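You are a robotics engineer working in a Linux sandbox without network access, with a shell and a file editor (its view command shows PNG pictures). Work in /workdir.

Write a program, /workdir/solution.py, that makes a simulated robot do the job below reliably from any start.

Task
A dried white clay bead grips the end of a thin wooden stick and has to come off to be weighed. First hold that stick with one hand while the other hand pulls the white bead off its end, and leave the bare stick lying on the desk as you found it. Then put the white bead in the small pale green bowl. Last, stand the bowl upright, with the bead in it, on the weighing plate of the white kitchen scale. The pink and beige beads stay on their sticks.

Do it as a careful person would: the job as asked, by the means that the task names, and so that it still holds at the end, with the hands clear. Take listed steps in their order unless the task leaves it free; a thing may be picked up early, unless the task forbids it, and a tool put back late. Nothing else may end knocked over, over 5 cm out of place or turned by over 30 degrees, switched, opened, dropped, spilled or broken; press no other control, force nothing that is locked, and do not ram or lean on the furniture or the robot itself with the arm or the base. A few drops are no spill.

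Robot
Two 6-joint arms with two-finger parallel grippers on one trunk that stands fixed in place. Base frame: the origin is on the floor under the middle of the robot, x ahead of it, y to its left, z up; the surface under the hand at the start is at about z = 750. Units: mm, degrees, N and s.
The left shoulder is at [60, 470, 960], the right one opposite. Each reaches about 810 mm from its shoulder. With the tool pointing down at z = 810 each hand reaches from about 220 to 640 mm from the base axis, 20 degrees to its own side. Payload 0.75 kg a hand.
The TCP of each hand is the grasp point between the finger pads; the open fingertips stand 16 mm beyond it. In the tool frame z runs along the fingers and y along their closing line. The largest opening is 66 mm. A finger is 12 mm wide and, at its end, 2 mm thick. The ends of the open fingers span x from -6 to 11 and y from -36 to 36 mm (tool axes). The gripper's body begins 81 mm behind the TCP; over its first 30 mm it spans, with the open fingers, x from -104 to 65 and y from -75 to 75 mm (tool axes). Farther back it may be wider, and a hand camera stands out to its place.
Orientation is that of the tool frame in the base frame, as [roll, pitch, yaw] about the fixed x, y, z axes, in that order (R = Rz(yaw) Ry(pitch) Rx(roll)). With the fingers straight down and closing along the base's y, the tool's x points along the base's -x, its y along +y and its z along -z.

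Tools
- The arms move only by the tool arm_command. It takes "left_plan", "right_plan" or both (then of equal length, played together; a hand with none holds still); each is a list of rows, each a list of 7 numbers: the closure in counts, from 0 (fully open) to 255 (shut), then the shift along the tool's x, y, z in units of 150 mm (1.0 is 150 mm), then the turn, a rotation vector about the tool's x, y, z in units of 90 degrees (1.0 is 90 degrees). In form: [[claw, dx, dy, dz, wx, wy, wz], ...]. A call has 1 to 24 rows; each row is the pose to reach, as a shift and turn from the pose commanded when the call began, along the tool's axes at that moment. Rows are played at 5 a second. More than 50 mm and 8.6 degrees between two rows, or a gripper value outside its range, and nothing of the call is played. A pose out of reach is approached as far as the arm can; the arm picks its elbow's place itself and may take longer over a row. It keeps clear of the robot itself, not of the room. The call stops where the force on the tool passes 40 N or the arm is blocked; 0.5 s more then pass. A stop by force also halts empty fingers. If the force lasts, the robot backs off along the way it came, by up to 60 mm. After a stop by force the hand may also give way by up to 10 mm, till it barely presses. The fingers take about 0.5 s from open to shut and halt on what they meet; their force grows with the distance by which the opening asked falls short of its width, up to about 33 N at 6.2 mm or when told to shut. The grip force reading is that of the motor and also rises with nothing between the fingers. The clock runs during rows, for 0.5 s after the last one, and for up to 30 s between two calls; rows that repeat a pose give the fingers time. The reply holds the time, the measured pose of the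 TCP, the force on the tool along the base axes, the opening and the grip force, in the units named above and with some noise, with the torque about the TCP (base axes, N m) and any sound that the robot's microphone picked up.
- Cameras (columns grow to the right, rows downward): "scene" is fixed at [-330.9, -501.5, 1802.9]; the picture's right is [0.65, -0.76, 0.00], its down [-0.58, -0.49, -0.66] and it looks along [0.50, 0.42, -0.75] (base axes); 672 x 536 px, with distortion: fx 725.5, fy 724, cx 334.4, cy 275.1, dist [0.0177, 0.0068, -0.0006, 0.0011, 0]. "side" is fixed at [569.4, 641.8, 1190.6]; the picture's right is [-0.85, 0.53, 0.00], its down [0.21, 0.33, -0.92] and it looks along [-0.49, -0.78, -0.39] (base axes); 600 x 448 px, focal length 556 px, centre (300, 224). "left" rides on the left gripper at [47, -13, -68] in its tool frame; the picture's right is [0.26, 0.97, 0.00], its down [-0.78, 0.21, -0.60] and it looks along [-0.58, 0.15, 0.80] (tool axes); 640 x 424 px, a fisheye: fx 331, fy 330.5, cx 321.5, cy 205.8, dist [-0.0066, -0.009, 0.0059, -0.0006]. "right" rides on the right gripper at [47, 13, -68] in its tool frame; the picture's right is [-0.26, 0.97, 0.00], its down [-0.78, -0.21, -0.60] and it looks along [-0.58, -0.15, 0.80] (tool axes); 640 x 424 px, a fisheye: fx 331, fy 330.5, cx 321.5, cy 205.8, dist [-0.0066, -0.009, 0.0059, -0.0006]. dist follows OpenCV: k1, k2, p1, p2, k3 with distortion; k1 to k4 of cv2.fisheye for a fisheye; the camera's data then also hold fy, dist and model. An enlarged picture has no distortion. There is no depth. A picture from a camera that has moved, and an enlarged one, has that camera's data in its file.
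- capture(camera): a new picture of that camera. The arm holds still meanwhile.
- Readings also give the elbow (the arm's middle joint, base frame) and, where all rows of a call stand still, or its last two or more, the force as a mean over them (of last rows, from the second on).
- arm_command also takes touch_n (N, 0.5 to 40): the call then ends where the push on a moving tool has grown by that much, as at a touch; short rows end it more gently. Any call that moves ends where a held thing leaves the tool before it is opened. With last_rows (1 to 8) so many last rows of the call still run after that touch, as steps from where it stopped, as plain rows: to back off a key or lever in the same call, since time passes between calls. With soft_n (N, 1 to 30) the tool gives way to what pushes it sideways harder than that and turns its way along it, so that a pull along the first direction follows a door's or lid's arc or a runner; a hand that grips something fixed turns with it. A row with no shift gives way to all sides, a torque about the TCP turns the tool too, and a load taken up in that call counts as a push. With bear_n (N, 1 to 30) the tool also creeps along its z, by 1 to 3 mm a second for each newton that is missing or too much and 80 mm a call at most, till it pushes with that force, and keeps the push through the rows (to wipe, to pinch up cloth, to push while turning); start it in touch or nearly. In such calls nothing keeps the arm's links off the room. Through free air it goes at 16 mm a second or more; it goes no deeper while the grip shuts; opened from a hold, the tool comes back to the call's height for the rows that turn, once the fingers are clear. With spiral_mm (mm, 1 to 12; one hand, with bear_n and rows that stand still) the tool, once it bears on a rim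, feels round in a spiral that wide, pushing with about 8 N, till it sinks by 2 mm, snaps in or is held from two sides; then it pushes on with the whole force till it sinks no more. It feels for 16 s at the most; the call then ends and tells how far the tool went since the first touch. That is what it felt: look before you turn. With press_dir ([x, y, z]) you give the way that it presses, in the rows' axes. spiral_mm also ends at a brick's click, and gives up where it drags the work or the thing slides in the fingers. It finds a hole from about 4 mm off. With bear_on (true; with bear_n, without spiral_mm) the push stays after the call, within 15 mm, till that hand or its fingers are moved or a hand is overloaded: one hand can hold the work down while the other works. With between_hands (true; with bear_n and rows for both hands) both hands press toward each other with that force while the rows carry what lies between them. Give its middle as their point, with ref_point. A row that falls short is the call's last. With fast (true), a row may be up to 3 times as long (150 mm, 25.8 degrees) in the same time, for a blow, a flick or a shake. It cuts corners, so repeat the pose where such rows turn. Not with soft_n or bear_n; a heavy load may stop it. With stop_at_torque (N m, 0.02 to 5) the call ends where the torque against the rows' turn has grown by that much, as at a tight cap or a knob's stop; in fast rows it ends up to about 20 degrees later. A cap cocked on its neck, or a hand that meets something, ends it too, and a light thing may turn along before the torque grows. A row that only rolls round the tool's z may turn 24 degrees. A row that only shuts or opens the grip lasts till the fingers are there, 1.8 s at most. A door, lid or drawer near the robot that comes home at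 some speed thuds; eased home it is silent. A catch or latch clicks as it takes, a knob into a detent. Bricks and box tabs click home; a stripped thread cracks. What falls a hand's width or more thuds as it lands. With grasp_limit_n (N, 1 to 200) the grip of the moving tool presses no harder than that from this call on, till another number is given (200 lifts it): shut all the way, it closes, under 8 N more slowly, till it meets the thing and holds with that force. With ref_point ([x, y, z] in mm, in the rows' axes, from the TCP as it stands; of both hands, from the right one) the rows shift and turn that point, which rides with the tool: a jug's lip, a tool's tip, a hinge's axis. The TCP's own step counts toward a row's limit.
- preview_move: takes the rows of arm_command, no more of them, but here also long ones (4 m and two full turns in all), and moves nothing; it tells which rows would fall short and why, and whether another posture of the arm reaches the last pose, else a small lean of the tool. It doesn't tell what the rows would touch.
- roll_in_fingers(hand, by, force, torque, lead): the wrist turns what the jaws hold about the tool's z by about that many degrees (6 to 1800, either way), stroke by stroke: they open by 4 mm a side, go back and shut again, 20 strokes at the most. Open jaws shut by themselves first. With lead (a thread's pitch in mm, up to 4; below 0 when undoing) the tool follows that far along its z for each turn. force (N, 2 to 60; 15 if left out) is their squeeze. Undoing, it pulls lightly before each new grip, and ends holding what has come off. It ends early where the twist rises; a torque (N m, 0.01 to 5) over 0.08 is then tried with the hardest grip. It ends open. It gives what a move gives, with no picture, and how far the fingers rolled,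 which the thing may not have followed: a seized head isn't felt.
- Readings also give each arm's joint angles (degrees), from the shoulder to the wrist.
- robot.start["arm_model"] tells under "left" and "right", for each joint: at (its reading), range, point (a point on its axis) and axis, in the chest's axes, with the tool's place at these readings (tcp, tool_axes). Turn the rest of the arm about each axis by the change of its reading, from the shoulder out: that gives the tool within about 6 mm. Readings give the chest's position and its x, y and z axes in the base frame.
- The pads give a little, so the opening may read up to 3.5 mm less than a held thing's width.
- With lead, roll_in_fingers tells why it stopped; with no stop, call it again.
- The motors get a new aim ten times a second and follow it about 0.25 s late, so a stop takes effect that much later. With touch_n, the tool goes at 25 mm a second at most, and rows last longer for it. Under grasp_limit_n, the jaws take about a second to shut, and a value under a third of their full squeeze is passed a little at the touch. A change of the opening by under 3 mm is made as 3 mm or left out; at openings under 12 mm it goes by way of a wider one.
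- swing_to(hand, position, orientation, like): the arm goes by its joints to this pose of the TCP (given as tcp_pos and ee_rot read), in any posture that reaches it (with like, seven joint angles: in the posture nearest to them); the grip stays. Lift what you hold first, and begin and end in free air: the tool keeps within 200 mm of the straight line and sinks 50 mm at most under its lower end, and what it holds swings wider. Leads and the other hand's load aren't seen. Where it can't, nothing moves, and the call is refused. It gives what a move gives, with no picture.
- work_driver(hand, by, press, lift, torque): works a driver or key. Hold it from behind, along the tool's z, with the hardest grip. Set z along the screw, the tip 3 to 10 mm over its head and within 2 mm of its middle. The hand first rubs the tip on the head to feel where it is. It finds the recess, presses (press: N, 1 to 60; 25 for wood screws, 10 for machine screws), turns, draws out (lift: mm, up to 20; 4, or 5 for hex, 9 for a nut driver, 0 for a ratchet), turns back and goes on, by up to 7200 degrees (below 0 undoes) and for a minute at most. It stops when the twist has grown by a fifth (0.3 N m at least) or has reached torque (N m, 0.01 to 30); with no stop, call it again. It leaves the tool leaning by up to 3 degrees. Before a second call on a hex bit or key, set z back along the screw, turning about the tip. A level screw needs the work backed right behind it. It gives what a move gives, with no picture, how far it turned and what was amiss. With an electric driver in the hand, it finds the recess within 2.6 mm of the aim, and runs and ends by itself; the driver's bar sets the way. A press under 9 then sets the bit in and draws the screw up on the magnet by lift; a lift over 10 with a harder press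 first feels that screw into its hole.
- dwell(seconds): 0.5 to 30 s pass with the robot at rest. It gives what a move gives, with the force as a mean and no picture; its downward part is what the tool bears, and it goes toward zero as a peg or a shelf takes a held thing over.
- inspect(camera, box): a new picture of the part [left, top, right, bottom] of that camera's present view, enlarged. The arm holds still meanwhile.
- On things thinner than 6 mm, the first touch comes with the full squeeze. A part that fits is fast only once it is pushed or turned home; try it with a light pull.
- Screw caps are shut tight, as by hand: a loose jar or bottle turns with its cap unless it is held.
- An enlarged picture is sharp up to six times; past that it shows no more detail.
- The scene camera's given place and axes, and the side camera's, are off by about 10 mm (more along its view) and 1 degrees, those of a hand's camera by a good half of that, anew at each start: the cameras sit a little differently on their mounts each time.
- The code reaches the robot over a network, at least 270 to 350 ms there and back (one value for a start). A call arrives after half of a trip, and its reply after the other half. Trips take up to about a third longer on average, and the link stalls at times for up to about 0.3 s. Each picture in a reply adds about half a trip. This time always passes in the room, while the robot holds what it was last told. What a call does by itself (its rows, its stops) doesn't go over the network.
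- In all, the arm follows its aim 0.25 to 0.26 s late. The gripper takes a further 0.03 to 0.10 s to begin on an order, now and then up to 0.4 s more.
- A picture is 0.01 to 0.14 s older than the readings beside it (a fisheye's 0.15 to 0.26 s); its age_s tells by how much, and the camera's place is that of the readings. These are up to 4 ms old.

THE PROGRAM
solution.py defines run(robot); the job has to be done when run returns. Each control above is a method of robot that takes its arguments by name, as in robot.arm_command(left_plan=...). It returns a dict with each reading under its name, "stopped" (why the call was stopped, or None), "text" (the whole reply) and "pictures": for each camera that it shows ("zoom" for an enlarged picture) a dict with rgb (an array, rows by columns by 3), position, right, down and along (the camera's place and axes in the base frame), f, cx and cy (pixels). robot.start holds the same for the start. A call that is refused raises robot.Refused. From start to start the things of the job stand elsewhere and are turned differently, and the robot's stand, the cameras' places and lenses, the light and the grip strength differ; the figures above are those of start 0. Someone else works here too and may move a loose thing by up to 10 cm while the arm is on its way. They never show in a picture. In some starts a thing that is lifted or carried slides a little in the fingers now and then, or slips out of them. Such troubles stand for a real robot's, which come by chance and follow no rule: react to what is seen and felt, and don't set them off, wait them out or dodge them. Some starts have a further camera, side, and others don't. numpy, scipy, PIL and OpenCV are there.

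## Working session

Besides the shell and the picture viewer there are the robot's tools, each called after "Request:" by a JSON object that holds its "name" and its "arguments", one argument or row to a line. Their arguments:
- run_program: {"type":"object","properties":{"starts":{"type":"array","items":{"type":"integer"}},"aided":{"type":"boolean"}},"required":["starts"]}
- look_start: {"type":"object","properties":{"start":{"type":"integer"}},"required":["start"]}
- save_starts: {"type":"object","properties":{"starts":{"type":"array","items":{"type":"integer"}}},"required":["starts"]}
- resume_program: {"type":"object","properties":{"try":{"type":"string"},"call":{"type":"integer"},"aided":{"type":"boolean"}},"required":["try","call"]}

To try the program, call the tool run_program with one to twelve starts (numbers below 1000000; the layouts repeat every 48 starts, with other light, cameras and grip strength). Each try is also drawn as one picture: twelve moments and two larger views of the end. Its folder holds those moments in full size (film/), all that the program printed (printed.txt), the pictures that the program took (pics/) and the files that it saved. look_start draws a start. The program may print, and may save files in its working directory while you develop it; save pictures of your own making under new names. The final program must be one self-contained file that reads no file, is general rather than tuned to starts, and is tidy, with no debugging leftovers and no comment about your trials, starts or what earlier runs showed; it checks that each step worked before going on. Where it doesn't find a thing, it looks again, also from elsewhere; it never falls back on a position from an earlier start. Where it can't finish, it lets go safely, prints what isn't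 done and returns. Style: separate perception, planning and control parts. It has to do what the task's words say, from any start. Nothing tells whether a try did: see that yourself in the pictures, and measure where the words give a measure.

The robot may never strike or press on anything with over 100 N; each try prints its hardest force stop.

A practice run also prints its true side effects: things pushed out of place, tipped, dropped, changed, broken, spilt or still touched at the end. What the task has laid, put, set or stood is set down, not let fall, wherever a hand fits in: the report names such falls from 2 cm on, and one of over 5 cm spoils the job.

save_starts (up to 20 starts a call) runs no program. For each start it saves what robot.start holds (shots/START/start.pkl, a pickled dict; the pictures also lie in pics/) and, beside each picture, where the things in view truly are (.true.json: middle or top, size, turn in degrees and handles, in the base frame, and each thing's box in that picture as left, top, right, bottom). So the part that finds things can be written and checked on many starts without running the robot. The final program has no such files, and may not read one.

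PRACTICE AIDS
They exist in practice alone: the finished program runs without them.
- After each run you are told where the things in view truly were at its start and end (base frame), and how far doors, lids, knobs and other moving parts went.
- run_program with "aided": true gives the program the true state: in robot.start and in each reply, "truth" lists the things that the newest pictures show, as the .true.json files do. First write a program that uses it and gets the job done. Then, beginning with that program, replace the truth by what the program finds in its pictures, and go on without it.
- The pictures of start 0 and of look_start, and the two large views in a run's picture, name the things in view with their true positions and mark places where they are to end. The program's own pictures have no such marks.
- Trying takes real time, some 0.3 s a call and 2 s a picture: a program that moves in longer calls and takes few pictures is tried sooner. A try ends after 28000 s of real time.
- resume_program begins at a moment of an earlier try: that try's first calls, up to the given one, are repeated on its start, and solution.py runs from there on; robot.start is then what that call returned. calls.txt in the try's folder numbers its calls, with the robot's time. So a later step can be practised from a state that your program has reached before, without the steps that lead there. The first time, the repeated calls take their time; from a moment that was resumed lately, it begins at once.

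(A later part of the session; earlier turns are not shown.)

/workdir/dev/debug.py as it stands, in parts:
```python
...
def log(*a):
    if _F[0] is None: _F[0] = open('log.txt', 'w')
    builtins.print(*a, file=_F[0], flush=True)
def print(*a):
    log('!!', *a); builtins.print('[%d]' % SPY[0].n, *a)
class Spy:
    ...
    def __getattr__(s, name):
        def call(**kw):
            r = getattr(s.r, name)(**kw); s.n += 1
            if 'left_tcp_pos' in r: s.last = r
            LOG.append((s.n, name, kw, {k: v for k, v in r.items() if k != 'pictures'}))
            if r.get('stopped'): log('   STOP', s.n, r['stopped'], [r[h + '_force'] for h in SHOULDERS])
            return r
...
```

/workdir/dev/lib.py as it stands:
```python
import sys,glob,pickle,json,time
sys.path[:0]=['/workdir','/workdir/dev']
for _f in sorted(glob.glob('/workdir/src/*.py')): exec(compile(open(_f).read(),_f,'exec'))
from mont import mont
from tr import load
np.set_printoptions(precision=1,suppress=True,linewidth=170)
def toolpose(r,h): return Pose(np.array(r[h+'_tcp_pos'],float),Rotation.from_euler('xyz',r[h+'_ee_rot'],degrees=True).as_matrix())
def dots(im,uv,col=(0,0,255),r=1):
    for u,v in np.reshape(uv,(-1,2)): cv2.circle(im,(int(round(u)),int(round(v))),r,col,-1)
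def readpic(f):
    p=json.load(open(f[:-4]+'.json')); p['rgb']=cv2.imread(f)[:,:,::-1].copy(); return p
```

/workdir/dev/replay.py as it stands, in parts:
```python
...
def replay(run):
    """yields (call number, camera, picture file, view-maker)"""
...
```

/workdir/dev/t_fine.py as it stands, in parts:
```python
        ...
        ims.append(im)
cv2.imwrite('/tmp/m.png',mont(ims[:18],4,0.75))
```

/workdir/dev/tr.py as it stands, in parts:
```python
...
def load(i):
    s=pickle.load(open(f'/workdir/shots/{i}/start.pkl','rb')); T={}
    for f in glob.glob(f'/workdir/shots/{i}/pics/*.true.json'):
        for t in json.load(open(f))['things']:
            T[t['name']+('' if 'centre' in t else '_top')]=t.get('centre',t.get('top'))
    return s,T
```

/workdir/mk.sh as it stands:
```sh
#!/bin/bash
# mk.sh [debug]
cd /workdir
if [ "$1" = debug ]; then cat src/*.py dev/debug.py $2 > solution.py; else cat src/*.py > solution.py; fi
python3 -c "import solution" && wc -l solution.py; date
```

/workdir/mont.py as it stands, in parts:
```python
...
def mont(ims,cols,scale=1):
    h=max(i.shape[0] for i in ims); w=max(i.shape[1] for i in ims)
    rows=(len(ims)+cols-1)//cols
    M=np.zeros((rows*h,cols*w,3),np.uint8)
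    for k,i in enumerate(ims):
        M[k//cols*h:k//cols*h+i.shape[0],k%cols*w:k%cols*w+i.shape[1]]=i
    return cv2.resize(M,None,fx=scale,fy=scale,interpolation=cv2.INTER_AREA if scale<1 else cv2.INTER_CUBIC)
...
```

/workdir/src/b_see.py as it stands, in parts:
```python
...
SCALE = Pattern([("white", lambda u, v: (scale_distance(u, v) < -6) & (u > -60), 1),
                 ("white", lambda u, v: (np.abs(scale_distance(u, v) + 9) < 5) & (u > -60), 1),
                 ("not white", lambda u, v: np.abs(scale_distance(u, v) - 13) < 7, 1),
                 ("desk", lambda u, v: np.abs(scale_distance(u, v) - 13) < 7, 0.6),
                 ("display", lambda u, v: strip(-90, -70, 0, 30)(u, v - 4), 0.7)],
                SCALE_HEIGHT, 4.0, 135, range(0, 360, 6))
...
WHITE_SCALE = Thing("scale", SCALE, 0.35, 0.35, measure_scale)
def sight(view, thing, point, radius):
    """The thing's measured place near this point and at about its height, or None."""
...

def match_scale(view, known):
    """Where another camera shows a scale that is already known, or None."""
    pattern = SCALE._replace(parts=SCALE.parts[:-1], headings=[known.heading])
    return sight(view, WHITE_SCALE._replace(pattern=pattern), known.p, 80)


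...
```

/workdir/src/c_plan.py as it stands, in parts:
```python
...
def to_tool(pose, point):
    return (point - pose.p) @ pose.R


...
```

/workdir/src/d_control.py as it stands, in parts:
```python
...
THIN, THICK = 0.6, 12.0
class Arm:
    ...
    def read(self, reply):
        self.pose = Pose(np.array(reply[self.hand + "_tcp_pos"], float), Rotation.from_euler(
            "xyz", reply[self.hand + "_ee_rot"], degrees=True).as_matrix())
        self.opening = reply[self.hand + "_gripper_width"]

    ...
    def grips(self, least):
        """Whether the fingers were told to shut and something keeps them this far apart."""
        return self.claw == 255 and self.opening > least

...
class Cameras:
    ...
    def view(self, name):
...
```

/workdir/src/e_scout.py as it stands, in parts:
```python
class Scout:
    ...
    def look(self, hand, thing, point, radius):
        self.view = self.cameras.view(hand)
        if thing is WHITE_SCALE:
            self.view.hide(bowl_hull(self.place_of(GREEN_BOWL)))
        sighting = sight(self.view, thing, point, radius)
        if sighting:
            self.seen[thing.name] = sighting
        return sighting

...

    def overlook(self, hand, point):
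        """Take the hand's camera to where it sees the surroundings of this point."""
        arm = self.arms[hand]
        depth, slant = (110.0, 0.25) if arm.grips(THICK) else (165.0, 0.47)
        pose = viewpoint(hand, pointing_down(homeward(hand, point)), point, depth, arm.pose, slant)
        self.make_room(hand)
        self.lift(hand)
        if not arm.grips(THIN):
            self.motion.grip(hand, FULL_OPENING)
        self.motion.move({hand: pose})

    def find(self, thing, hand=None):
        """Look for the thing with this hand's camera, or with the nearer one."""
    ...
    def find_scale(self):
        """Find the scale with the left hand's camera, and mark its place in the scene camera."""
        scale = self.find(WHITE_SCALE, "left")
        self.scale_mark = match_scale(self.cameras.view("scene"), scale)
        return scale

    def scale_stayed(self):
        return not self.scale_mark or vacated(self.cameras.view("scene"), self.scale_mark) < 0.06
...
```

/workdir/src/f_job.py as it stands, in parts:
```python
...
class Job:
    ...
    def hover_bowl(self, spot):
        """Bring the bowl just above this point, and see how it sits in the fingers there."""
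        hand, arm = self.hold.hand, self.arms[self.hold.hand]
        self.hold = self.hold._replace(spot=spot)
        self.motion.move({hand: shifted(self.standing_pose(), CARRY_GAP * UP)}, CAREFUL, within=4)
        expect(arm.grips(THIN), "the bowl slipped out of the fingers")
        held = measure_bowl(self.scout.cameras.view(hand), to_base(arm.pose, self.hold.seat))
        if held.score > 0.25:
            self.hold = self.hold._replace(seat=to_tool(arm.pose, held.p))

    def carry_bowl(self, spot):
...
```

```bash
cd /workdir; sed -n '/>> weigh_bowl/,$p' runs/011_start17/log.txt | cut -c1-170 | grep -v "grip.*66" | head -170
```

```text
>> weigh_bowl
   58 mv t=109 r [ 259.7 -218.8  948.6] e [0.8 1.5 1.6] F [8.9, 10.2, 1.0] w 66.0 q [ 52 -82 105   0  67   0]
   59 see bowl [ 298.4 -171.   781.9] h 0.0 fit 0.70 out 0.96 [0.6 0.8] 
   59 see white bead [ 292.  -164.9  760.5] h 0.0 fit 0.77 out 1.00 [0. 0.] 
>> relay_bowl right
   60 mv t=111 r [ 242.8 -164.6  913.4] e [-0.1 -0.9 -1.6] F [-5.5, -11.5, 0.4] w 66.0 q [ 59 -73 101   0  62   0]
>> pick_bowl right
   62 mv t=114 r [ 285.3 -138.6  886.3] e [0.6 0.3 0.1] F [-5.2, -12.7, -0.1] w 66.0 q [ 63 -56  84 -15  74  39]
   63 see bowl [ 307.4 -171.   786. ] h 0.0 fit 0.74 out 1.00 [1.3 2. ] 
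   64 mv t=116 r [ 313.6 -145.2  837.9] e [-0.5  1.1  0.6] F [-7.3, -11.8, 3.1] w 66.0 q [ 59 -50  84 -17  68  37]
   65 see bowl [ 307.4 -171.7  785.8] h 0.0 fit 0.68 out 0.81 [1.3 1.7] 
   66 grip right (22,) w 22.1 g 0.1
   67 mv t=120 r [ 286.6 -126.6  813.9] e [ 0.5 -0.3 -0.5] F [-5.3, -12.7, 2.8] w 22.1 q [ 64 -47  84 -16  66  41]
   68 see bowl [ 310.5 -168.2  785.2] h 0.0 fit 0.61 out 0.74 [1.1 2. ] 
   69 mv t=123 r [ 292.7 -132.1  783.8] e [-0.8  0.1  0.4] F [0.7, 2.2, 3.3] w 22.1 q [ 63 -43  85 -17  62  42]
   70 grip right (0,) w 4.4 g 20.9
   72 mv t=128 r [ 292.  -132.5  800.9] e [-0.7 -0.4 -1.9] F [5.2, 12.5, -7.5] w 4.4 q [ 63 -45  84 -16  65  41]
   73 measure_bowl [ 306.3 -166.8  803.8] d [-3.5  1.8  1.5] out 0.49 [0.8 0.8]
>> carry_bowl [ 255. -110.  750.]
   74 mv t=132 r [266.6 -73.9 804.2] e [0.5 0.6 2.9] F [-7.2, -15.9, 2.2] w 4.4 q [ 64 -36  65  -4  79  74]
   75 measure_bowl [ 255.8 -108.7  808.3] d [0.  0.8 1.5] out 0.51 [ 0.7 -1.2]
>> set_bowl_down
   76 mv t=135 r [266.  -74.  783.4] e [-0.   1.3  4.5] F [1.9, 4.1, 10.2] w 4.4 q [ 64 -34  65  -3  77  75]
   78 grip right (18,) w 18.4 g 0.0
   79 mv t=140 r [268.9 -60.1 822.1] e [-0.8 -0.5 -3.9] F [0.3, -1.9, -7.8] w 18.4 q [ 64 -34  59  -3  85  75]
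   80 mv t=141 r [268. -60. 834.] e [-0.9  0.1 -1. ] F [-0.5, -1.7, -7.5] w 18.4 q [ 65 -36  58  -3  87  75]
   82 mv t=147 r [ 225.6 -163.3  957.1] e [0.4 0.4 4.5] F [6.4, 14.4, 1.4] w 66.0 q [ 62 -78  98   0  69   0]
   83 see bowl [ 243.6 -114.7  784.2] h 0.0 fit 0.68 out 0.96 [-0.3  1.7] 
   83 see white bead [239.3 -97.  760.5] h 0.0 fit 0.71 out 1.00 [0. 0.] 
   85 mv t=151 r [ 310.4 -338.8  932.4] e [ 0.4 -0.4  2.4] F [12.3, 6.9, 0.4] w 66.0 q [ 27 -88 114   1  63  -1]
   86 mv t=153 l [279.  240.4 933.8] e [-0.1  2.9  0.8] F [-9.0, 8.3, -2.9] w 66.0 q [-46 -81 107   0  65   0]
   87 see scale [321.  185.  771.7] h 1.4 fit 0.73 out 0.84 [0. 0.] 
   88 see scale [320.1 190.4 770.9] h 0.4 fit 0.89 out 0.84 [0. 0.] 
>> pick_bowl left
   89 mv t=158 l [264.4 -82.6 885.6] e [ 2.2  0.7 -2.4] F [-10.8, 23.1, -2.5] w 66.0 q [-65 -34  45 -16  69 -30]
   90 see bowl [ 240.5 -117.9  796.2] h 0.0 fit 0.66 out 0.81 [2.  2.9] 
   91 mv t=160 l [ 264.8 -109.   846.5] e [-0.2 -0.2 -0.7] F [-10.8, 23.9, 2.0] w 66.0 q [-65 -26  37 -19  67 -29]
   92 see bowl [ 241.7 -116.5  795.1] h 0.0 fit 0.65 out 0.73 [1.5 1.7] 
   93 grip left (22,) w 21.4 g 0.0
   96 mv t=167 l [270.8 -74.  823. ] e [0.7 0.4 0.4] F [9.5, -18.7, -6.5] w 21.4 q [-63 -31  51 -20  60 -25]
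   97 see bowl [ 245.1 -114.6  795.3] h 0.0 fit 0.52 out 0.50 [2.3 3.3] 
  100 mv t=173 l [268.2 -82.  791.8] e [ 0.5 -0.   0.3] F [-10.8, 21.4, 3.0] w 21.4 q [-63 -27  51 -22  56 -22]
  101 grip left (0,) w 3.7 g 21.0
  103 mv t=178 l [269.1 -81.7 809. ] e [ 0.9  0.3 -1.8] F [9.4, -17.5, -6.5] w 8.5 q [-63 -29  51 -22  58 -24]
  104 measure_bowl [ 248.6 -112.3  815.5] d [2.3 2.2 3.1] out 0.32 [-0.1  2.2]
>> carry_bowl [321. 185. 768.]
  106 mv t=182 l [288.7  55.3 810.7] e [ 0.3 -0.6  3. ] F [0.8, -2.5, 1.6] w 3.4 q [-55 -51  93 -28  35 -23]
  107 measure_bowl [280.3  19.6 815.9] d [ 0.7 -0.1 -1.7] out 0.32 [-2.   3.2]
  108 mv t=185 l [287.9  56.9 825.8] e [ 0.1  1.  -1.6] F [-0.5, 1.5, -9.7] w 3.4 q [-54 -53  92 -27  37 -25]
  109 measure_bowl [279.3  20.5 831. ] d [-0.2 -0.7  0.1] out 0.32 [-1.7  2.7]
  111 mv t=190 l [323.2 222.9 828.5] e [-0.1  0.5  1.2] F [-2.5, 1.8, 3.7] w 3.4 q [-33 -67 117 -35  33  -4]
  112 measure_bowl [321.5 186.  832.6] d [ 0.5  0.4 -0.9] out 0.28 [-2.7  2.6]
  vacated 0.000
>> set_bowl_down
  114 mv t=193 l [323.4 221.6 808.8] e [ 0.7 -0.4  1.6] F [2.1, 0.1, 6.4] w 3.1 q [-33 -64 117 -39  30  -1]
  115 mv t=195 l [324.  220.9 808. ] e [ 1.3 -1.1  3.8] F [1.2, 2.0, 9.3] w 3.1 q [-33 -63 117 -39  30   0]
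  117 grip left (18,) w 18.4 g 0.1
  118 mv t=200 l [323.2 237.  850.4] e [-1.1 -0.6  0.5] F [9.0, -6.7, -7.7] w 18.4 q [-31 -72 118 -34  37  -4]
  120 mv t=205 l [281.7 231.2 965.9] e [ 1.6  1.2 -0.1] F [1.6, 0.4, -9.3] w 66.0 q [-47 -82 101   0  71   0]
  121 see bowl [308.4 164.2 807.6] h 0.0 fit 0.75 out 0.67 [1.6 3.3] 
  121 MISS white bead [327.8 153.5 791.9] h 0.0 fit 0.39 out 0.24 [0. 0.] [326.9 160.2 792.1]
!! While trying to stand the bowl on the scale: the bead is not in the bowl.
>> put_bead
>> fetch_bead
  122 mv t=207 l [269.4 212.  945.2] e [ 0.4 -0.8  1.7] F [1.6, 1.6, 6.3] w 66.0 q [-51 -80 102   0  67   0]
  123 MISS white bead [357.7 147.7 786.1] h 0.0 fit 0.64 out 0.31 [0. 0.] [366.9 141.7 778.5]
  125 mv t=210 l [308.7 336.9 930.2] e [-1.3 -1.5  0.2] F [12.9, -7.2, -0.5] w 66.0 q [-28 -87 114   0  63   0]
  126 mv t=213 r [ 190.2 -238.8  924.6] e [ 1.1 -1.2 -0.9] F [-3.8, -9.7, 0.0] w 66.0 q [ 61 -90 118   0  62   0]
  127 see white bead [ 217.8 -191.9  765. ] h 0.0 fit 0.92 out 1.00 [0. 0.] 
  128 mv t=216 r [ 308.6 -336.   928.5] e [-1.4  2.4 -1.5] F [-11.6, -4.4, -2.9] w 66.0 q [ 28 -87 114   0  63   0]
  129 mv t=218 l [271.2 214.9 963.9] e [ 2.2  2.1 -2.1] F [-7.7, 10.5, -3.4] w 66.0 q [-51 -81 100   0  71   0]
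  130 see bowl [306.6 163.9 806.6] h 0.0 fit 0.80 out 0.69 [1.6 2.8] 
>> relay_bowl left [ 217.8 -191.9  765. ]
  131 mv t=220 l [243.5 163.8 914.2] e [ 0.6  0.1 -0.8] F [-4.8, 11.8, 1.1] w 66.0 q [-59 -73 100   0  62   0]
>> pick_bowl left
  133 mv t=223 l [276.4 160.1 911.8] e [-0.1 -0.6 -0.6] F [6.6, -15.3, -2.0] w 66.0 q [-63 -73 102  18  55   7]
  134 see bowl [302.7 167.8 800.1] h 0.0 fit 0.77 out 0.57 [2.2 1.9] 
  135 mv t=226 l [286.9 152.7 853.8] e [-0.8 -0.7  0.2] F [0.7, -1.6, 6.7] w 66.0 q [-61 -66 106  19  42  15]
  136 see bowl [305.6 171.5 800.4] h 0.0 fit 0.73 out 0.50 [2.5 2.4] 
  137 grip left (22,) w 21.4 g 0.1
  138 mv t=230 l [259.2 169.7 833.6] e [1.9 0.2 1.4] F [7.2, -12.9, -6.0] w 21.4 q [-63 -67 113  22  37  10]
  139 see bowl [305.6 173.4 799.8] h 0.0 fit 0.62 out 0.52 [1.8 3. ] 
  140 mv t=235 l [269.2 157.  800.6] e [-0.2  0.2 -0.3] F [-4.5, 12.5, 2.9] w 21.4 q [-64 -58 107  24  40 -13]
  141 grip left (0,) w 4.4 g 21.0
  142 mv t=238 l [268.5 158.  817.7] e [-0.7  1.  -1.9] F [0.2, 1.3, -10.8] w 4.4 q [-64 -60 106  23  43 -11]
  143 measure_bowl [305.6 176.1 813.9] d [ 0.8  1.5 -3. ] out 0.29 [-0.6  2.4]
>> carry_bowl [285.  80. 750.]
  144 mv t=244 l [281.6  37.4 804.6] e [-0.4 -1.5  0. ] F [-8.7, 19.7, 1.9] w 4.4 q [-67 -33  59  10  76 -60]
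  145 measure_bowl [284.9  77.  802. ] d [ 0.3 -1.5  1.2] out 0.33 [-2.2  1.2]
>> set_bowl_down
  146 mv t=246 l [281.2  39.3 783.3] e [-0.5 -1.   0.9] F [0.5, -1.4, 7.0] w 4.4 q [-67 -32  61  11  73 -61]
  147 mv t=247 l [281.2  38.9 782.7] e [-0.5 -1.4  3.3] F [2.5, -6.5, 9.9] w 4.4 q [-67 -32  61  11  73 -61]
  149 grip left (18,) w 18.4 g 0.1
  150 mv t=253 l [277.8  28.3 820.3] e [ 0.4  1.  -5.6] F [-0.3, 1.3, -9.1] w 18.4 q [-68 -33  56  10  80 -61]
  151 mv t=254 l [277.8  29.1 834. ] e [ 0.   0.8 -1. ] F [0.7, 1.8, -8.4] w 18.4 q [-68 -35  56  10  81 -60]
  152 mv t=258 l [307.9 338.2 932.2] e [-2.1 -0.2  2.2] F [12.0, -7.2, -3.1] w 18.4 q [-27 -88 115  -1  63   1]
  153 mv t=261 r [ 219.5 -190.3  874.6] e [ 2.4 -0.8 -0.4] F [-3.7, -8.8, 2.8] w 66.0 q [ 61 -74 111  -1  53 -44]
  154 see white bead [ 223.6 -193.1  765.9] h 0.0 fit 0.92 out 1.00 [0. 0.] 
  155 MISS stick with the white bead [ 223.7 -192.7  764.8] h 88.0 fit 0.18 out 0.00 [0. 0.] [ 224.1 -194.1  765.9]
  156 grip right (40,) w 40.1 g 0.0
  157 mv t=267 r [ 220.4 -179.1  826.2] e [ 0.5 -0.5  0.3] F [1.3, 2.1, 6.0] w 40.1 q [ 61 -66 112   0  44 -43]
  158 see white bead [ 225.1 -190.8  762.9] h 0.0 fit 0.92 out 1.00 [0. 0.] 
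  159 mv t=269 r [ 223.7 -169.6  798.3] e [-1.6  0.2 -0.6] F [-5.7, -8.7, 4.5] w 40.1 q [ 61 -61 111   0  40 -28]
  160 see white bead [ 226.1 -189.4  761.9] h 0.0 fit 0.92 out 1.00 [0. 0.] 
  161 mv t=271 r [ 226.3 -186.1  790.2] e [ 0.2  0.  -0.2] F [4.5, 11.1, -6.5] w 40.1 q [ 60 -61 114   0  38 -29]
  162 mv t=273 r [ 226.6 -186.6  771.7] e [ 0.5 -0.5  1.3] F [0.8, 0.5, 6.9] w 39.8 q [ 60 -58 114   0  34 -29]
  163 grip right (0,) w 20.1 g 21.1
  164 mv t=276 r [ 226.6 -187.6  813.1] e [ 0.1 -0.6 -0.9] F [-1.4, -1.5, -9.7] w 20.1 q [ 59 -65 113   0  42 -30]
  165 mv t=280 r [280.8  93.2 811. ] e [ 1.2 -1.7 -3.8] F [-8.9, -25.6, 0.3] w 19.7 q [ 69 -23  37  -1  67 -29]
  166 see bowl [300.2  82.4 782.5] h 0.0 fit 0.59 out 0.54 [-0.7  1.8] 
  167 mv t=282 r [292.9  94.9 810.1] e [-1.2 -1.2 -8.2] F [11.4, 27.2, -5.0] w 19.7 q [ 68 -25  42   0  59 -29]
  168 see bowl [300.3  81.3 781.7] h 0.0 fit 0.58 out 0.51 [-1.1  2. ] 
  170 mv t=285 r [299.5  82.7 804.2] e [-0.2 -0.5 -1.1] F [8.9, 21.9, -5.2] w 19.7 q [ 67 -28  49   0  54 -30]
  171 mv t=287 r [301.8  85.7 782.6] e [2.1 2.5 7.3] F [-8.1, -19.0, 3.5] w 19.7 q [ 67 -26  49   0  51 -30]
  172 measure_bowl [298.6  81.4 781.2] d [-1.7  0.2 -0.5] out 0.51 [-0.7  2. ]
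  173 grip right (30,) w 29.6 g 0.1
  174 mv t=291 r [297.9  81.9 815.3] e [-1.8 -1.3 -5. ] F [-0.8, -0.1, -8.2] w 29.6 q [ 67 -29  48   0  56 -29]
  175 mv t=293 r [297.7  81.5 833.4] e [-0.2 -0.4 -1.6] F [-0.3, -1.6, -8.1] w 29.6 q [ 67 -30  47   0  59 -29]
  177 mv t=297 r [276.6  22.4 947.8] e [ 1.3 -1.5  1.1] F [-1.4, -0.6, -8.0] w 65.6 q [ 66 -39  40   0  89   0]
  178 see bowl [293.   78.  784.2] h 0.0 fit 0.68 out 0.91 [ 0.7 -0.2] 
  178 see white bead [302.8  82.5 760.5] h 0.0 fit 0.79 out 0.97 [0. 0.] 
>> weigh_bowl
  179 mv t=301 r [ 308.2 -336.1  932.4] e [-1.8  2.3  2.4] F [11.7, 6.6, 1.0] w 65.6 q [ 27 -88 114   2  63  -1]
  181 mv t=305 l [263.3 133.4 948.7] e [ 2.2  1.7 -0.5] F [-6.4, 13.1, -3.1] w 66.0 q [-59 -69  88   0  71   0]
  182 see bowl [284.7  72.7 790.3] h 0.0 fit 0.71 out 1.00 [2.4 3.5] 
  182 see white bead [295.1  64.8 760.5] h 0.0 fit 0.80 out 0.88 [0. 0.] 
  183 mv t=308 l [276.7 228.7 936.7] e [-2.1 -2.4 -0. ] F [9.7, -12.8, 0.9] w 66.0 q [-48 -80 105   0  65   0]
  184 see scale [320.4 184.8 771.6] h 1.4 fit 0.70 out 0.79 [0. 0.] 
  185 see scale [322.1 194.9 767.4] h -0.2 fit 0.80 out 0.88 [0. 0.] 
>> pick_bowl left
  186 mv t=312 l [322.1  89.3 892.1] e [ 0.3  0.9 -0.6] F [-12.9, 13.4, -1.0] w 66.0 q [-47 -49  71 -21  75  30]
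  187 see bowl [293.5  73.9 789.1] h 0.0 fit 0.72 out 1.00 [1.7 3. ] 
  188 mv t=314 l [319.   68.2 839.5] e [ 2.5  1.  -1.7] F [-9.9, 13.8, 3.0] w 66.0 q [-49 -42  70 -22  70  30]
  189 see bowl [293.5  75.5 787.9] h 0.0 fit 0.65 out 0.71 [0.6 2.7] 
  190 grip left (22,) w 21.4 g 0.0
  191 mv t=318 l [341.2  89.4 817.2] e [-0.3 -1.3  0.9] F [0.7, -1.7, 5.7] w 21.4 q [-46 -41  71 -20  67  34]
  192 see bowl [294.8  77.3 787.6] h 0.0 fit 0.50 out 0.50 [0.3 3.3] 
  193 mv t=321 l [333.6  87.5 786.9] e [ 0.4 -0.2  1.1] F [3.6, -1.9, 5.6] w 21.4 q [-47 -38  74 -22  61  35]
  194 grip left (0,) w 3.4 g 20.9
  196 mv t=326 l [332.1  88.2 804.7] e [-1.5  0.7 -1.2] F [-0.3, 2.2, -9.8] w 3.4 q [-47 -40  74 -21  64  34]
  197 measure_bowl [294.1  80.4 807.9] d [0.8 2.3 2.4] out 0.33 [1.2 3.2]
>> carry_bowl [320.4 184.8 768. ]
  198 mv t=328 l [332.3  86.3 820.1] e [-0.5  1.1 -1.4] F [-0.1, 2.5, -10.0] w 3.4 q [-47 -42  73 -21  66  33]
  199 measure_bowl [294.3  78.3 823.2] d [-0.  -0.1  0.1] out 0.33 [1.4 3.1]
  201 mv t=332 l [357.1 199.3 822.3] e [0.7 0.1 0.9] F [3.8, -3.5, 4.0] w 3.1 q [-33 -53  92 -22  58  40]
  202 measure_bowl [322.1 185.3 824.3] d [ 1.1  0.5 -1.1] out 0.24 [0.5 1. ]
  vacated 0.000
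>> set_bowl_down
  204 mv t=335 l [357.5 199.7 804.6] e [1.1 0.5 4.2] F [0.5, 1.0, 8.3] w 3.1 q [-33 -51  93 -23  55  41]
  206 grip left (18,) w 18.4 g 0.1
  207 mv t=341 l [369.7 209.4 848.1] e [ 0.6 -0.1  0.7] F [4.0, -3.7, -7.5] w 18.4 q [-31 -55  90 -21  63  40]
  209 mv t=345 l [280.3 232.5 966.5] e [1.  1.3 0.5] F [11.4, -10.0, -0.4] w 65.6 q [-47 -83 102   0  70   0]
  210 see bowl [310.7 175.3 807.4] h 0.0 fit 0.70 out 0.61 [1.4 3. ] 
  210 see white bead [323.2 167.2 775.9] h 0.0 fit 0.80 out 0.83 [0. 0.] 
  210 see scale [319.3 182.8 770.5] h 1.3 fit 0.49 out 0.68 [0. 0.] 
  211 mv t=348 l [307.9 336.3 931.2] e [-2.1 -2.1  1.2] F [12.5, -6.9, -0.1] w 65.6 q [-28 -88 114   0  63   0]
```

```bash
cd /workdir; python3 - <<'E'
exec(open('/workdir/dev/replay.py').read())
ims=[]
for n,cam,f,v,pic,arms in replay('runs/011_start17'):
    if n in (83,90,92,97,104,107):
        im=cv2.imread(f); cv2.putText(im,str(n),(5,25),0,0.8,(0,0,255),2); ims.append(im)
cv2.imwrite('/tmp/m.png',mont(ims,3,0.7))
L=pickle.load(open('runs/011_start17/log.pkl','rb'))
for n,name,kw,r in L:
    if 99<=n<=107: print(n,name,len(kw.get('left_plan',[])),r.get('t'),r.get('left_tcp_pos'),r.get('left_gripper_width'),r.get('left_grasp_force'),[l for l in r['text'].split('\n') if 'sound' in l.lower() or 'heard' in l.lower()])
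print(L[102][3]['text'])
E
```

```text
99 arm_command 3 171.4 [267.4, -83.8, 794.5] 21.4 0.0 []
100 arm_command 2 172.9 [268.2, -82.0, 791.8] 21.4 0.0 []
101 arm_command 3 174.7 [268.4, -82.2, 791.6] 3.7 21.0 []
102 arm_command 3 176.2 [266.7, -77.8, 797.7] 3.7 20.9 []
103 arm_command 2 177.6 [269.1, -81.7, 809.0] 8.5 0.5 []
104 capture 0 None None None None []
105 arm_command 10 181.2 [287.8, 52.9, 812.0] 3.4 20.4 []
106 arm_command 2 182.5 [288.7, 55.3, 810.7] 3.4 20.9 []
107 capture 0 None None None None []
t: 177.6
left_tcp_pos: [269.1, -81.7, 809.0]
left_ee_rot: [-158.2, -0.2, 150.5]
left_force: [9.4, -17.5, -6.5]
left_ft_torque: [0.24, 0.05, -0.11]
left_gripper_width: 8.5
left_grasp_force: 0.5
left_joint angles: [63.2, 50.0, 0.0, 62.0, 21.6, 57.5, 23.6]
left_elbow: [181.1, 231.1, 1107.0]
right_tcp_pos: [309.6, -339.8, 932.8]
right_ee_rot: [179.4, 0.6, -152.0]
right_force: [3.9, 2.6, -2.7]
right_ft_torque: [-0.08, 0.04, 0.03]
right_gripper_width: 66.0
right_grasp_force: 0.1
right_joint angles: [27.1, -9.3, 0.0, 125.6, 0.7, 63.1, -1.3]
right_elbow: [69.3, -464.9, 1265.9]
left joints allow a turn about the tool's z of: [190.0, -150.0]
chest position: [-0.1, 0.2, 959.9]
chest axes: [[1.0, 0.0, 0.0], [0.0, 1.0, 0.0], [0.0, 0.0, 1.0]]
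```

View /tmp/m.png

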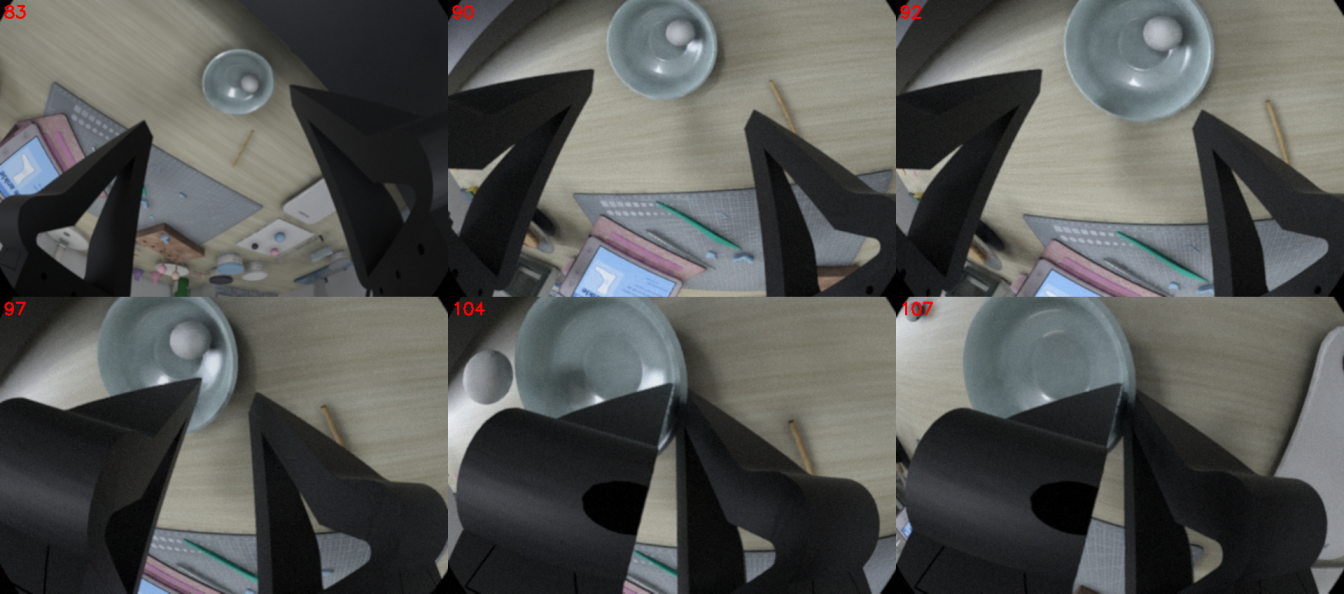

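```bash
cd /workdir; cat > dev/scan.py <<'E'
import sys,glob,pickle,re
import numpy as np
for run in sorted(glob.glob(sys.argv[1])):
    L=pickle.load(open(run+'/log.pkl','rb')); claw={'left':0,'right':0}; prev={}; out=[]
    for n,name,kw,r in L:
        if name!='arm_command': continue
        for h in claw:
            was=claw[h]
            if h+'_plan' in kw: claw[h]=round(kw[h+'_plan'][-1][0])
            w,g=r[h+'_gripper_width'],r[h+'_grasp_force']
            if was==255 and claw[h]==255 and (abs(w-prev[h])>0.9 or g<12): out.append(f'{n}{h[0]}: {prev[h]}->{w} g{g}')
            prev[h]=w
    txt=open(run+'/log.txt').read()
    d=[(m[0],np.array(m[1].split(),float)) for m in re.findall(r'(\d+) measure_bowl \[.*?\] d \[(.*?)\]',txt)]
    out+=[f'{n} seat {x}' for n,x in d if np.linalg.norm(x)>5]
    b=re.findall(r'see bowl \[(.*?)\]',txt)[-1]; s=re.findall(r'see scale \[(.*?)\]',txt)
    print(run[5:],'; '.join(out),'| miss',len(re.findall('MISS',txt)),'| final off',(np.array(b.split(),float)-np.array(s[-1].split(),float)).round(), 'scale',s[0],'/',s[-1])
E
python3 dev/scan.py 'runs/01[01]*'
```

```text
010_start1 92 seat [ 0.5 -1.5 -5.2] | miss 0 | final off [ -2. -39.  23.] scale 329.1 243.1 770.  / 328.8 269.1 781.1
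010_start12  | miss 0 | final off [  4. -15.  33.] scale 331.6 301.1 767.2 / 334.1 314.9 768.2
010_start2  | miss 5 | final off [-26.  18.  12.] scale 321.6 206.5 766.5 / 337.2 189.8 788.9
010_start39 83 seat [2.7 4.3 0.7] | miss 0 | final off [11. 33. 39.] scale 332.5 305.  767.2 / 329.9 273.7 760.8
010_start6  | miss 0 | final off [ 6. 17. 35.] scale 327.  260.8 762.7 / 328.6 251.1 760.9
010_start7  | miss 2 | final off [ 8.  9. 33.] scale 328.3 209.8 764.9 / 328.3 209.8 764.9
010_start8  | miss 0 | final off [-16.  36.  39.] scale 324.4 307.5 763.6 / 301.5 274.2 759. 
010_start9 102 seat [-1.3  3.4  3.9] | miss 0 | final off [ 9. 25. 42.] scale 476.6 202.9 765.7 / 470.7 179.5 756.8
011_start13  | miss 0 | final off [-1.  7. 34.] scale 373.8 257.2 763.6 / 373.  257.6 763.1
011_start14  | miss 0 | final off [ 0.  8. 35.] scale 327.7 307.6 766.  / 328.8 310.2 764.5
011_start16 107 seat [ 0.4 -2.4 -7.9] | miss 0 | final off [ 1.  2. 33.] scale 324.5 205.6 765.2 / 323.9 206.8 765.1
011_start17 103l: 3.7->8.5 g0.5; 105l: 8.5->3.4 g20.4 | miss 3 | final off [-9. -8. 37.] scale 321.  185.  771.7 / 319.3 182.8 770.5
011_start18  | miss 0 | final off [-2. -9. 36.] scale 327.1 193.2 770.  / 327.9 191.7 768.3
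011_start19  | miss 0 | final off [ 6.  6. 36.] scale 332.6 208.  765.7 / 333.1 208.6 764.2
011_start20  | miss 0 | final off [ -8. -10.  33.] scale 321.6 246.2 767.9 / 319.9 244.9 767.8
011_start21 90 seat [ -3.1 -11.3  -5.1] | miss 1 | final off [-14.   1.  34.] scale 365.8 193.6 767.3 / 362.6 191.6 766.2
011_start22  | miss 0 | final off [-4. -6. 35.] scale 374.1 247.8 767.  / 373.1 246.8 766.8
011_start23  | miss 0 | final off [-1. -4. 34.] scale 326.3 248.9 767.  / 325.6 249.4 767. 
011_start24  | miss 0 | final off [  5. -15.  36.] scale 333.  190.9 771.1 / 331.7 188.7 769.1
011_start25  | miss 0 | final off [12.  4. 36.] scale 334.6 255.8 766.7 / 336.3 258.3 765.1
```

```bash
cd /workdir; grep -n MISS runs/011_start21/log.txt; sed -n '/>> pick_bowl left/,$p' runs/011_start21/log.txt | cut -c1-150 | head -32; grep measure_bowl runs/011_start16/log.txt; python3 - <<'E'
exec(open('/workdir/dev/replay.py').read())
ims=[]
for run,ns in (('runs/011_start21',range(76,92)),('runs/011_start16',range(99,109))):
  k=[]
  for n,cam,f,v,pic,arms in replay(run):
    if n in ns and cam=='left':
        im=cv2.imread(f); cv2.putText(im,str(n),(5,25),0,0.8,(0,0,255),2); k.append(im)
  ims+=k[-3:]
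cv2.imwrite('/tmp/m.png',mont(ims,3,0.7))
E
```

```text
51:   46 MISS bowl [ 337.6 -116.1  784.3] h 0.0 fit 0.00 out 0.00 [0. 0.] [ 337.6 -116.1  784.3]
>> pick_bowl left
   68 mv t=121 l [267.4 -22.3 889.5] e [ 0.1  1.  -0.6] F [-9.0, 18.7, -1.3] w 65.3 q [-60 -40  55 -19  73  -6]
   69 see bowl [243.2 -43.7 792. ] h 0.0 fit 0.69 out 1.00 [3.1 0.6] 
   70 mv t=123 l [270.9 -40.  843.4] e [1.5 0.5 0.5] F [0.5, 0.6, 4.9] w 65.3 q [-61 -35  56 -22  66 -12]
   71 see bowl [247.7 -42.1 790.5] h 0.0 fit 0.64 out 0.83 [2.6 0.5] 
   72 grip left (22,) w 22.1 g 0.1
   75 mv t=130 l [284.1  -5.8 817.8] e [ 0.7  0.2 -0.2] F [0.1, -0.9, -9.0] w 22.1 q [-58 -38  66 -23  59  -7]
   76 see bowl [248.7 -40.8 790.9] h 0.0 fit 0.53 out 0.63 [2.5 2.7] 
   80 mv t=136 l [276.9 -11.8 786.5] e [ 0.2  0.9 -0.9] F [2.7, -3.0, 5.6] w 21.8 q [-58 -35  68 -26  53  -3]
   81 grip left (0,) w 4.3 g 33.4
   83 mv t=141 l [277.  -11.7 803.1] e [ 0.1  0.1 -2.4] F [-0.3, -0.3, -10.8] w 4.3 q [-58 -37  68 -25  56  -5]
   84 measure_bowl [249.9 -36.7 807.6] d [1.1 4.  0.1] out 0.46 [0.8 4. ]
>> carry_bowl [365.8 193.6 768. ]
   85 mv t=144 l [314.8  65.4 805.3] e [-2.1 -1.1 -0.1] F [11.9, -13.2, -7.7] w 4.3 q [-49 -44  81 -28  53   7]
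   86 measure_bowl [287.9  41.2 811. ] d [0.  0.9 1.1] out 0.44 [0.4 3.3]
   87 mv t=146 l [316.7  66.2 822.6] e [-0.1  0.6  0.3] F [-0.8, -0.9, -10.7] w 4.3 q [-49 -45  80 -27  55   6]
   88 measure_bowl [289.8  41.6 828.4] d [-0.  -0.3 -0. ] out 0.44 [0.6 3.1]
   89 mv t=149 l [388.9 219.6 824. ] e [ 0.7 -2.8  1.7] F [10.7, -6.8, -7.8] w 4.3 q [-27 -53  94 -28  55  21]
   90 measure_bowl [363.3 179.7 824.9] d [ -3.1 -11.3  -5.1] out 0.37 [-3.6  1.2]
  vacated 0.000
>> set_bowl_down
   92 mv t=152 l [390.4 231.7 810.6] e [-0.8 -1.9  4. ] F [1.1, -0.9, 5.3] w 4.3 q [-25 -52  95 -29  52  23]
   94 grip left (18,) w 18.2 g 0.1
   95 mv t=157 l [398.9 245.  853.2] e [-0.3 -0.6  1. ] F [-0.3, -0.3, -10.1] w 18.2 q [-22 -57  94 -27  59  23]
   96 grip left (66.0,) w 65.7 g 0.1
   97 mv t=161 l [318.7 234.6 967.7] e [-0.4  1.4  1.7] F [2.6, -0.1, -9.4] w 65.7 q [-42 -78  96   0  71  -1]
   98 see bowl [348.4 192.7 800.2] h 0.0 fit 0.67 out 0.70 [3.  2.5] 
   98 see white bead [346.2 175.  789.1] h 0.0 fit 0.77 out 1.00 [0. 0.] 
   98 see scale [362.6 191.6 766.2] h -2.3 fit 0.53 out 0.87 [0. 0.] 
   99 mv t=164 l [308.1 337.8 934.7] e [-1.9 -0.6  4.7] F [11.4, -7.2, 0.4] w 65.7 q [-28 -88 114   0  64   0]
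   49 measure_bowl [ 285.5 -243.4  783.1] d [ 1.1 -1.6 -1. ] out 0.52 [2.3 0.2]
   70 measure_bowl [ 281.5 -243.1  804.7] d [-0.7  3.   1.1] out 0.50 [-1.2  1.6]
   72 measure_bowl [ 274.3 -111.7  804.1] d [-0.2 -0.5 -0.8] out 0.53 [-1.1  1.6]
  103 measure_bowl [273.5 -95.6 797.4] d [ 0.1  1.7 -2.5] out 0.60 [-1.  -2.7]
  107 measure_bowl [297.5  35.1 796.6] d [ 0.4 -2.4 -7.9] out 0.62 [-0.4  0.2]
  109 measure_bowl [296.5  38.9 817.2] d [ 0.   0.1 -0.3] out 0.62 [-0.3  0.1]
  111 measure_bowl [323.9 205.  823.2] d [0.4 0.3 0.1] out 0.41 [-0.2  0.6]
```

View /tmp/m.png

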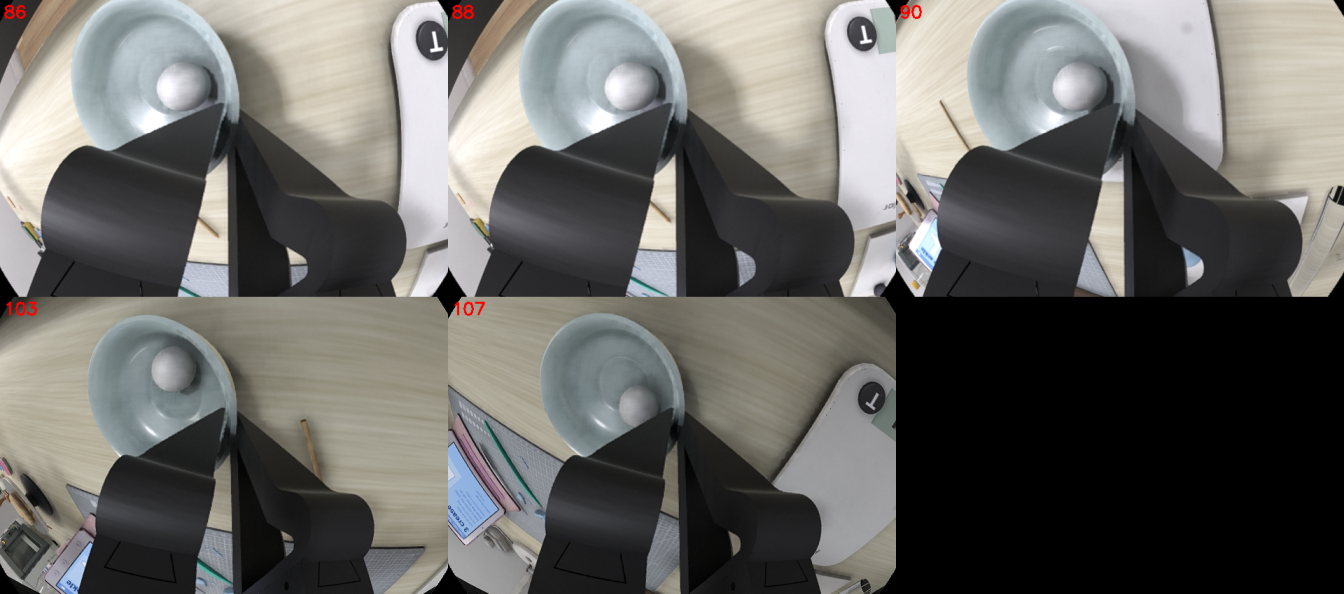

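```bash
cd /workdir; python3 - <<'E'
def sub(f,a,b):
    s=open(f).read(); assert s.count(a)==1,(f,a,s.count(a)); open(f,'w').write(s.replace(a,b))
sub('src/f_job.py','''        if held.score > 0.25:
            self.hold = self.hold._replace(seat=to_tool(arm.pose, held.p))
''','''        seat = to_tool(arm.pose, held.p)
        # The bowl can slide along the pads, but not across them.
        if held.score > 0.25 and abs(seat[1] - self.hold.seat[1]) < 6:
            self.hold = self.hold._replace(seat=seat)
''')
sub('src/e_scout.py','''    def overlook(self, hand, point):
        """Take the hand's camera to where it sees the surroundings of this point."""
        arm = self.arms[hand]
        depth, slant = (110.0, 0.25) if arm.grips(THICK) else (165.0, 0.47)
''','''    def overlook(self, hand, point, depth=165.0):
        """Take the hand's camera to where it sees the surroundings of this point."""
        arm = self.arms[hand]
        depth, slant = (110.0, 0.25) if arm.grips(THICK) else (depth, 0.47)
''')
sub('src/e_scout.py','''        scale = self.find(WHITE_SCALE, "left")
        self.scale_mark = match_scale(self.cameras.view("scene"), scale)
        return scale
''','''        scale = self.find(WHITE_SCALE, "left")
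        self.scale_mark = match_scale(self.cameras.view("scene"), scale)
        self.overlook("left", scale.p, 75.0)
        return self.look("left", known_scale(scale), scale.p, 40) or scale
''')
sub('src/e_scout.py','''        self.scale_mark = match_scale(self.cameras.view("scene"), scale)
''','''        self.scale_mark = sight(self.cameras.view("scene"), known_scale(scale), scale.p, 80)
''')
sub('src/e_scout.py','''        if thing is WHITE_SCALE:''','''        if thing.name == WHITE_SCALE.name:''')
sub('src/b_see.py','''def match_scale(view, known):
    """Where another camera shows a scale that is already known, or None."""
    pattern = SCALE._replace(parts=SCALE.parts[:-1], headings=[known.heading])
    return sight(view, WHITE_SCALE._replace(pattern=pattern), known.p, 80)
''','''def known_scale(scale):
    """Once its heading is known, the scale is recognised even where its display is not seen."""
    return WHITE_SCALE._replace(
        pattern=SCALE._replace(parts=SCALE.parts[:-1], headings=[scale.heading]))
''')
E
cat > dev/mkfault.py <<'E'
"""mkfault.py start:fault ... -> /tmp/fault.py"""
import sys,pickle
T={}
for a in sys.argv[1:]:
    i,f=a.split(':'); s=pickle.load(open('/workdir/shots/%s/start.pkl'%i,'rb'))
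    T[f]=[float(x) for x in list(s['left_tcp_pos'])+list(s['right_tcp_pos'])]
open('/tmp/fault.py','w').write('FAULTS = %r\n'%T+'''
# fault name: hand, function on the stack, which call of that function, share of the rows, rows open, opening
KINDS = {
 'stick_lift': ('left', 'take_bead', 1, 0.2, 5, 14),
 'stick_meet': ('left', 'take_bead', 1, 0.8, 5, 14),
 'stick_pull': ('left', 'draw_bead', 0, 0.0, 9, 12),
 'bead_pull': ('right', 'draw_bead', 0, 0.0, 9, 32),
 'bead_off': ('right', 'draw_bead', 1, 0.1, 4, 32),
 'bead_wait': ('right', 'draw_bead', 1, 0.7, 4, 32),
 'bead_way': ('right', 'put_bead', 0, 0.3, 4, 32),
 'bare_way': ('left', 'lay_stick', 0, 0.3, 5, 14),
 'bowl_relay': ('right', 'carry_bowl', 0, 0.3, 5, 16),
 'bowl_way': ('left', 'carry_bowl', 0, 0.5, 5, 16),
 'bowl_edge': ('left', 'carry_bowl', 2, 0.35, 5, 16),
 'bowl_over': ('left', 'carry_bowl', 2, 0.75, 5, 16),
 'bowl_blip': ('left', 'carry_bowl', 0, 0.5, 1, 12),
}
_run2 = run
def run(robot):
    here = np.r_[robot.start['left_tcp_pos'], robot.start['right_tcp_pos']]
    name = min(FAULTS, key=lambda f: np.linalg.norm(here - FAULTS[f]))
    hand, where, nth, share, count, opening = KINDS[name.rstrip('0123456789')]
    class Faulty:
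        start, Refused, seen = robot.start, robot.Refused, 0
        def __getattr__(s, n): return getattr(robot, n)
        def arm_command(s, **kw):
            if hand + '_plan' in kw and where in [f.name for f in traceback.extract_stack()] and kw[hand + '_plan'][0][0] == 255 and len(kw[hand + '_plan']) > 2 and np.abs(np.array(kw[hand + '_plan'])[:, 1:]).max() > 0.02 or where == 'draw_bead' and hand == 'left' and where in [f.name for f in traceback.extract_stack()]:
                s.seen += 1
                if s.seen == nth + 1 - (where == 'take_bead'):
                    print('FAULT', name)
                    n = len(next(iter(kw.values())))
                    kw = {k: [list(r) for r in v] for k, v in kw.items()}
                    rows = kw.setdefault(hand + '_plan', [[255, 0, 0, 0, 0, 0, 0] for _ in range(n)])
                    for r in rows[int(share * n):int(share * n) + count]: r[0] = 255 * (1 - opening / 66)
                    extra = min(4, 24 - n)
                    for v in kw.values(): v += [list(v[-1]) for _ in range(extra)]
                    for r in rows[len(rows) - max(extra, 1):]: r[0] = 255
            return robot.arm_command(**kw)
    _run2(Faulty())
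''')
E
python3 dev/mkfault.py 26:stick_lift 27:stick_meet 28:stick_pull 29:bead_pull 30:bead_off 31:bead_way; ./mk.sh debug /tmp/fault.py
```

```text
1462 solution.py
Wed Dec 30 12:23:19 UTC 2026
```

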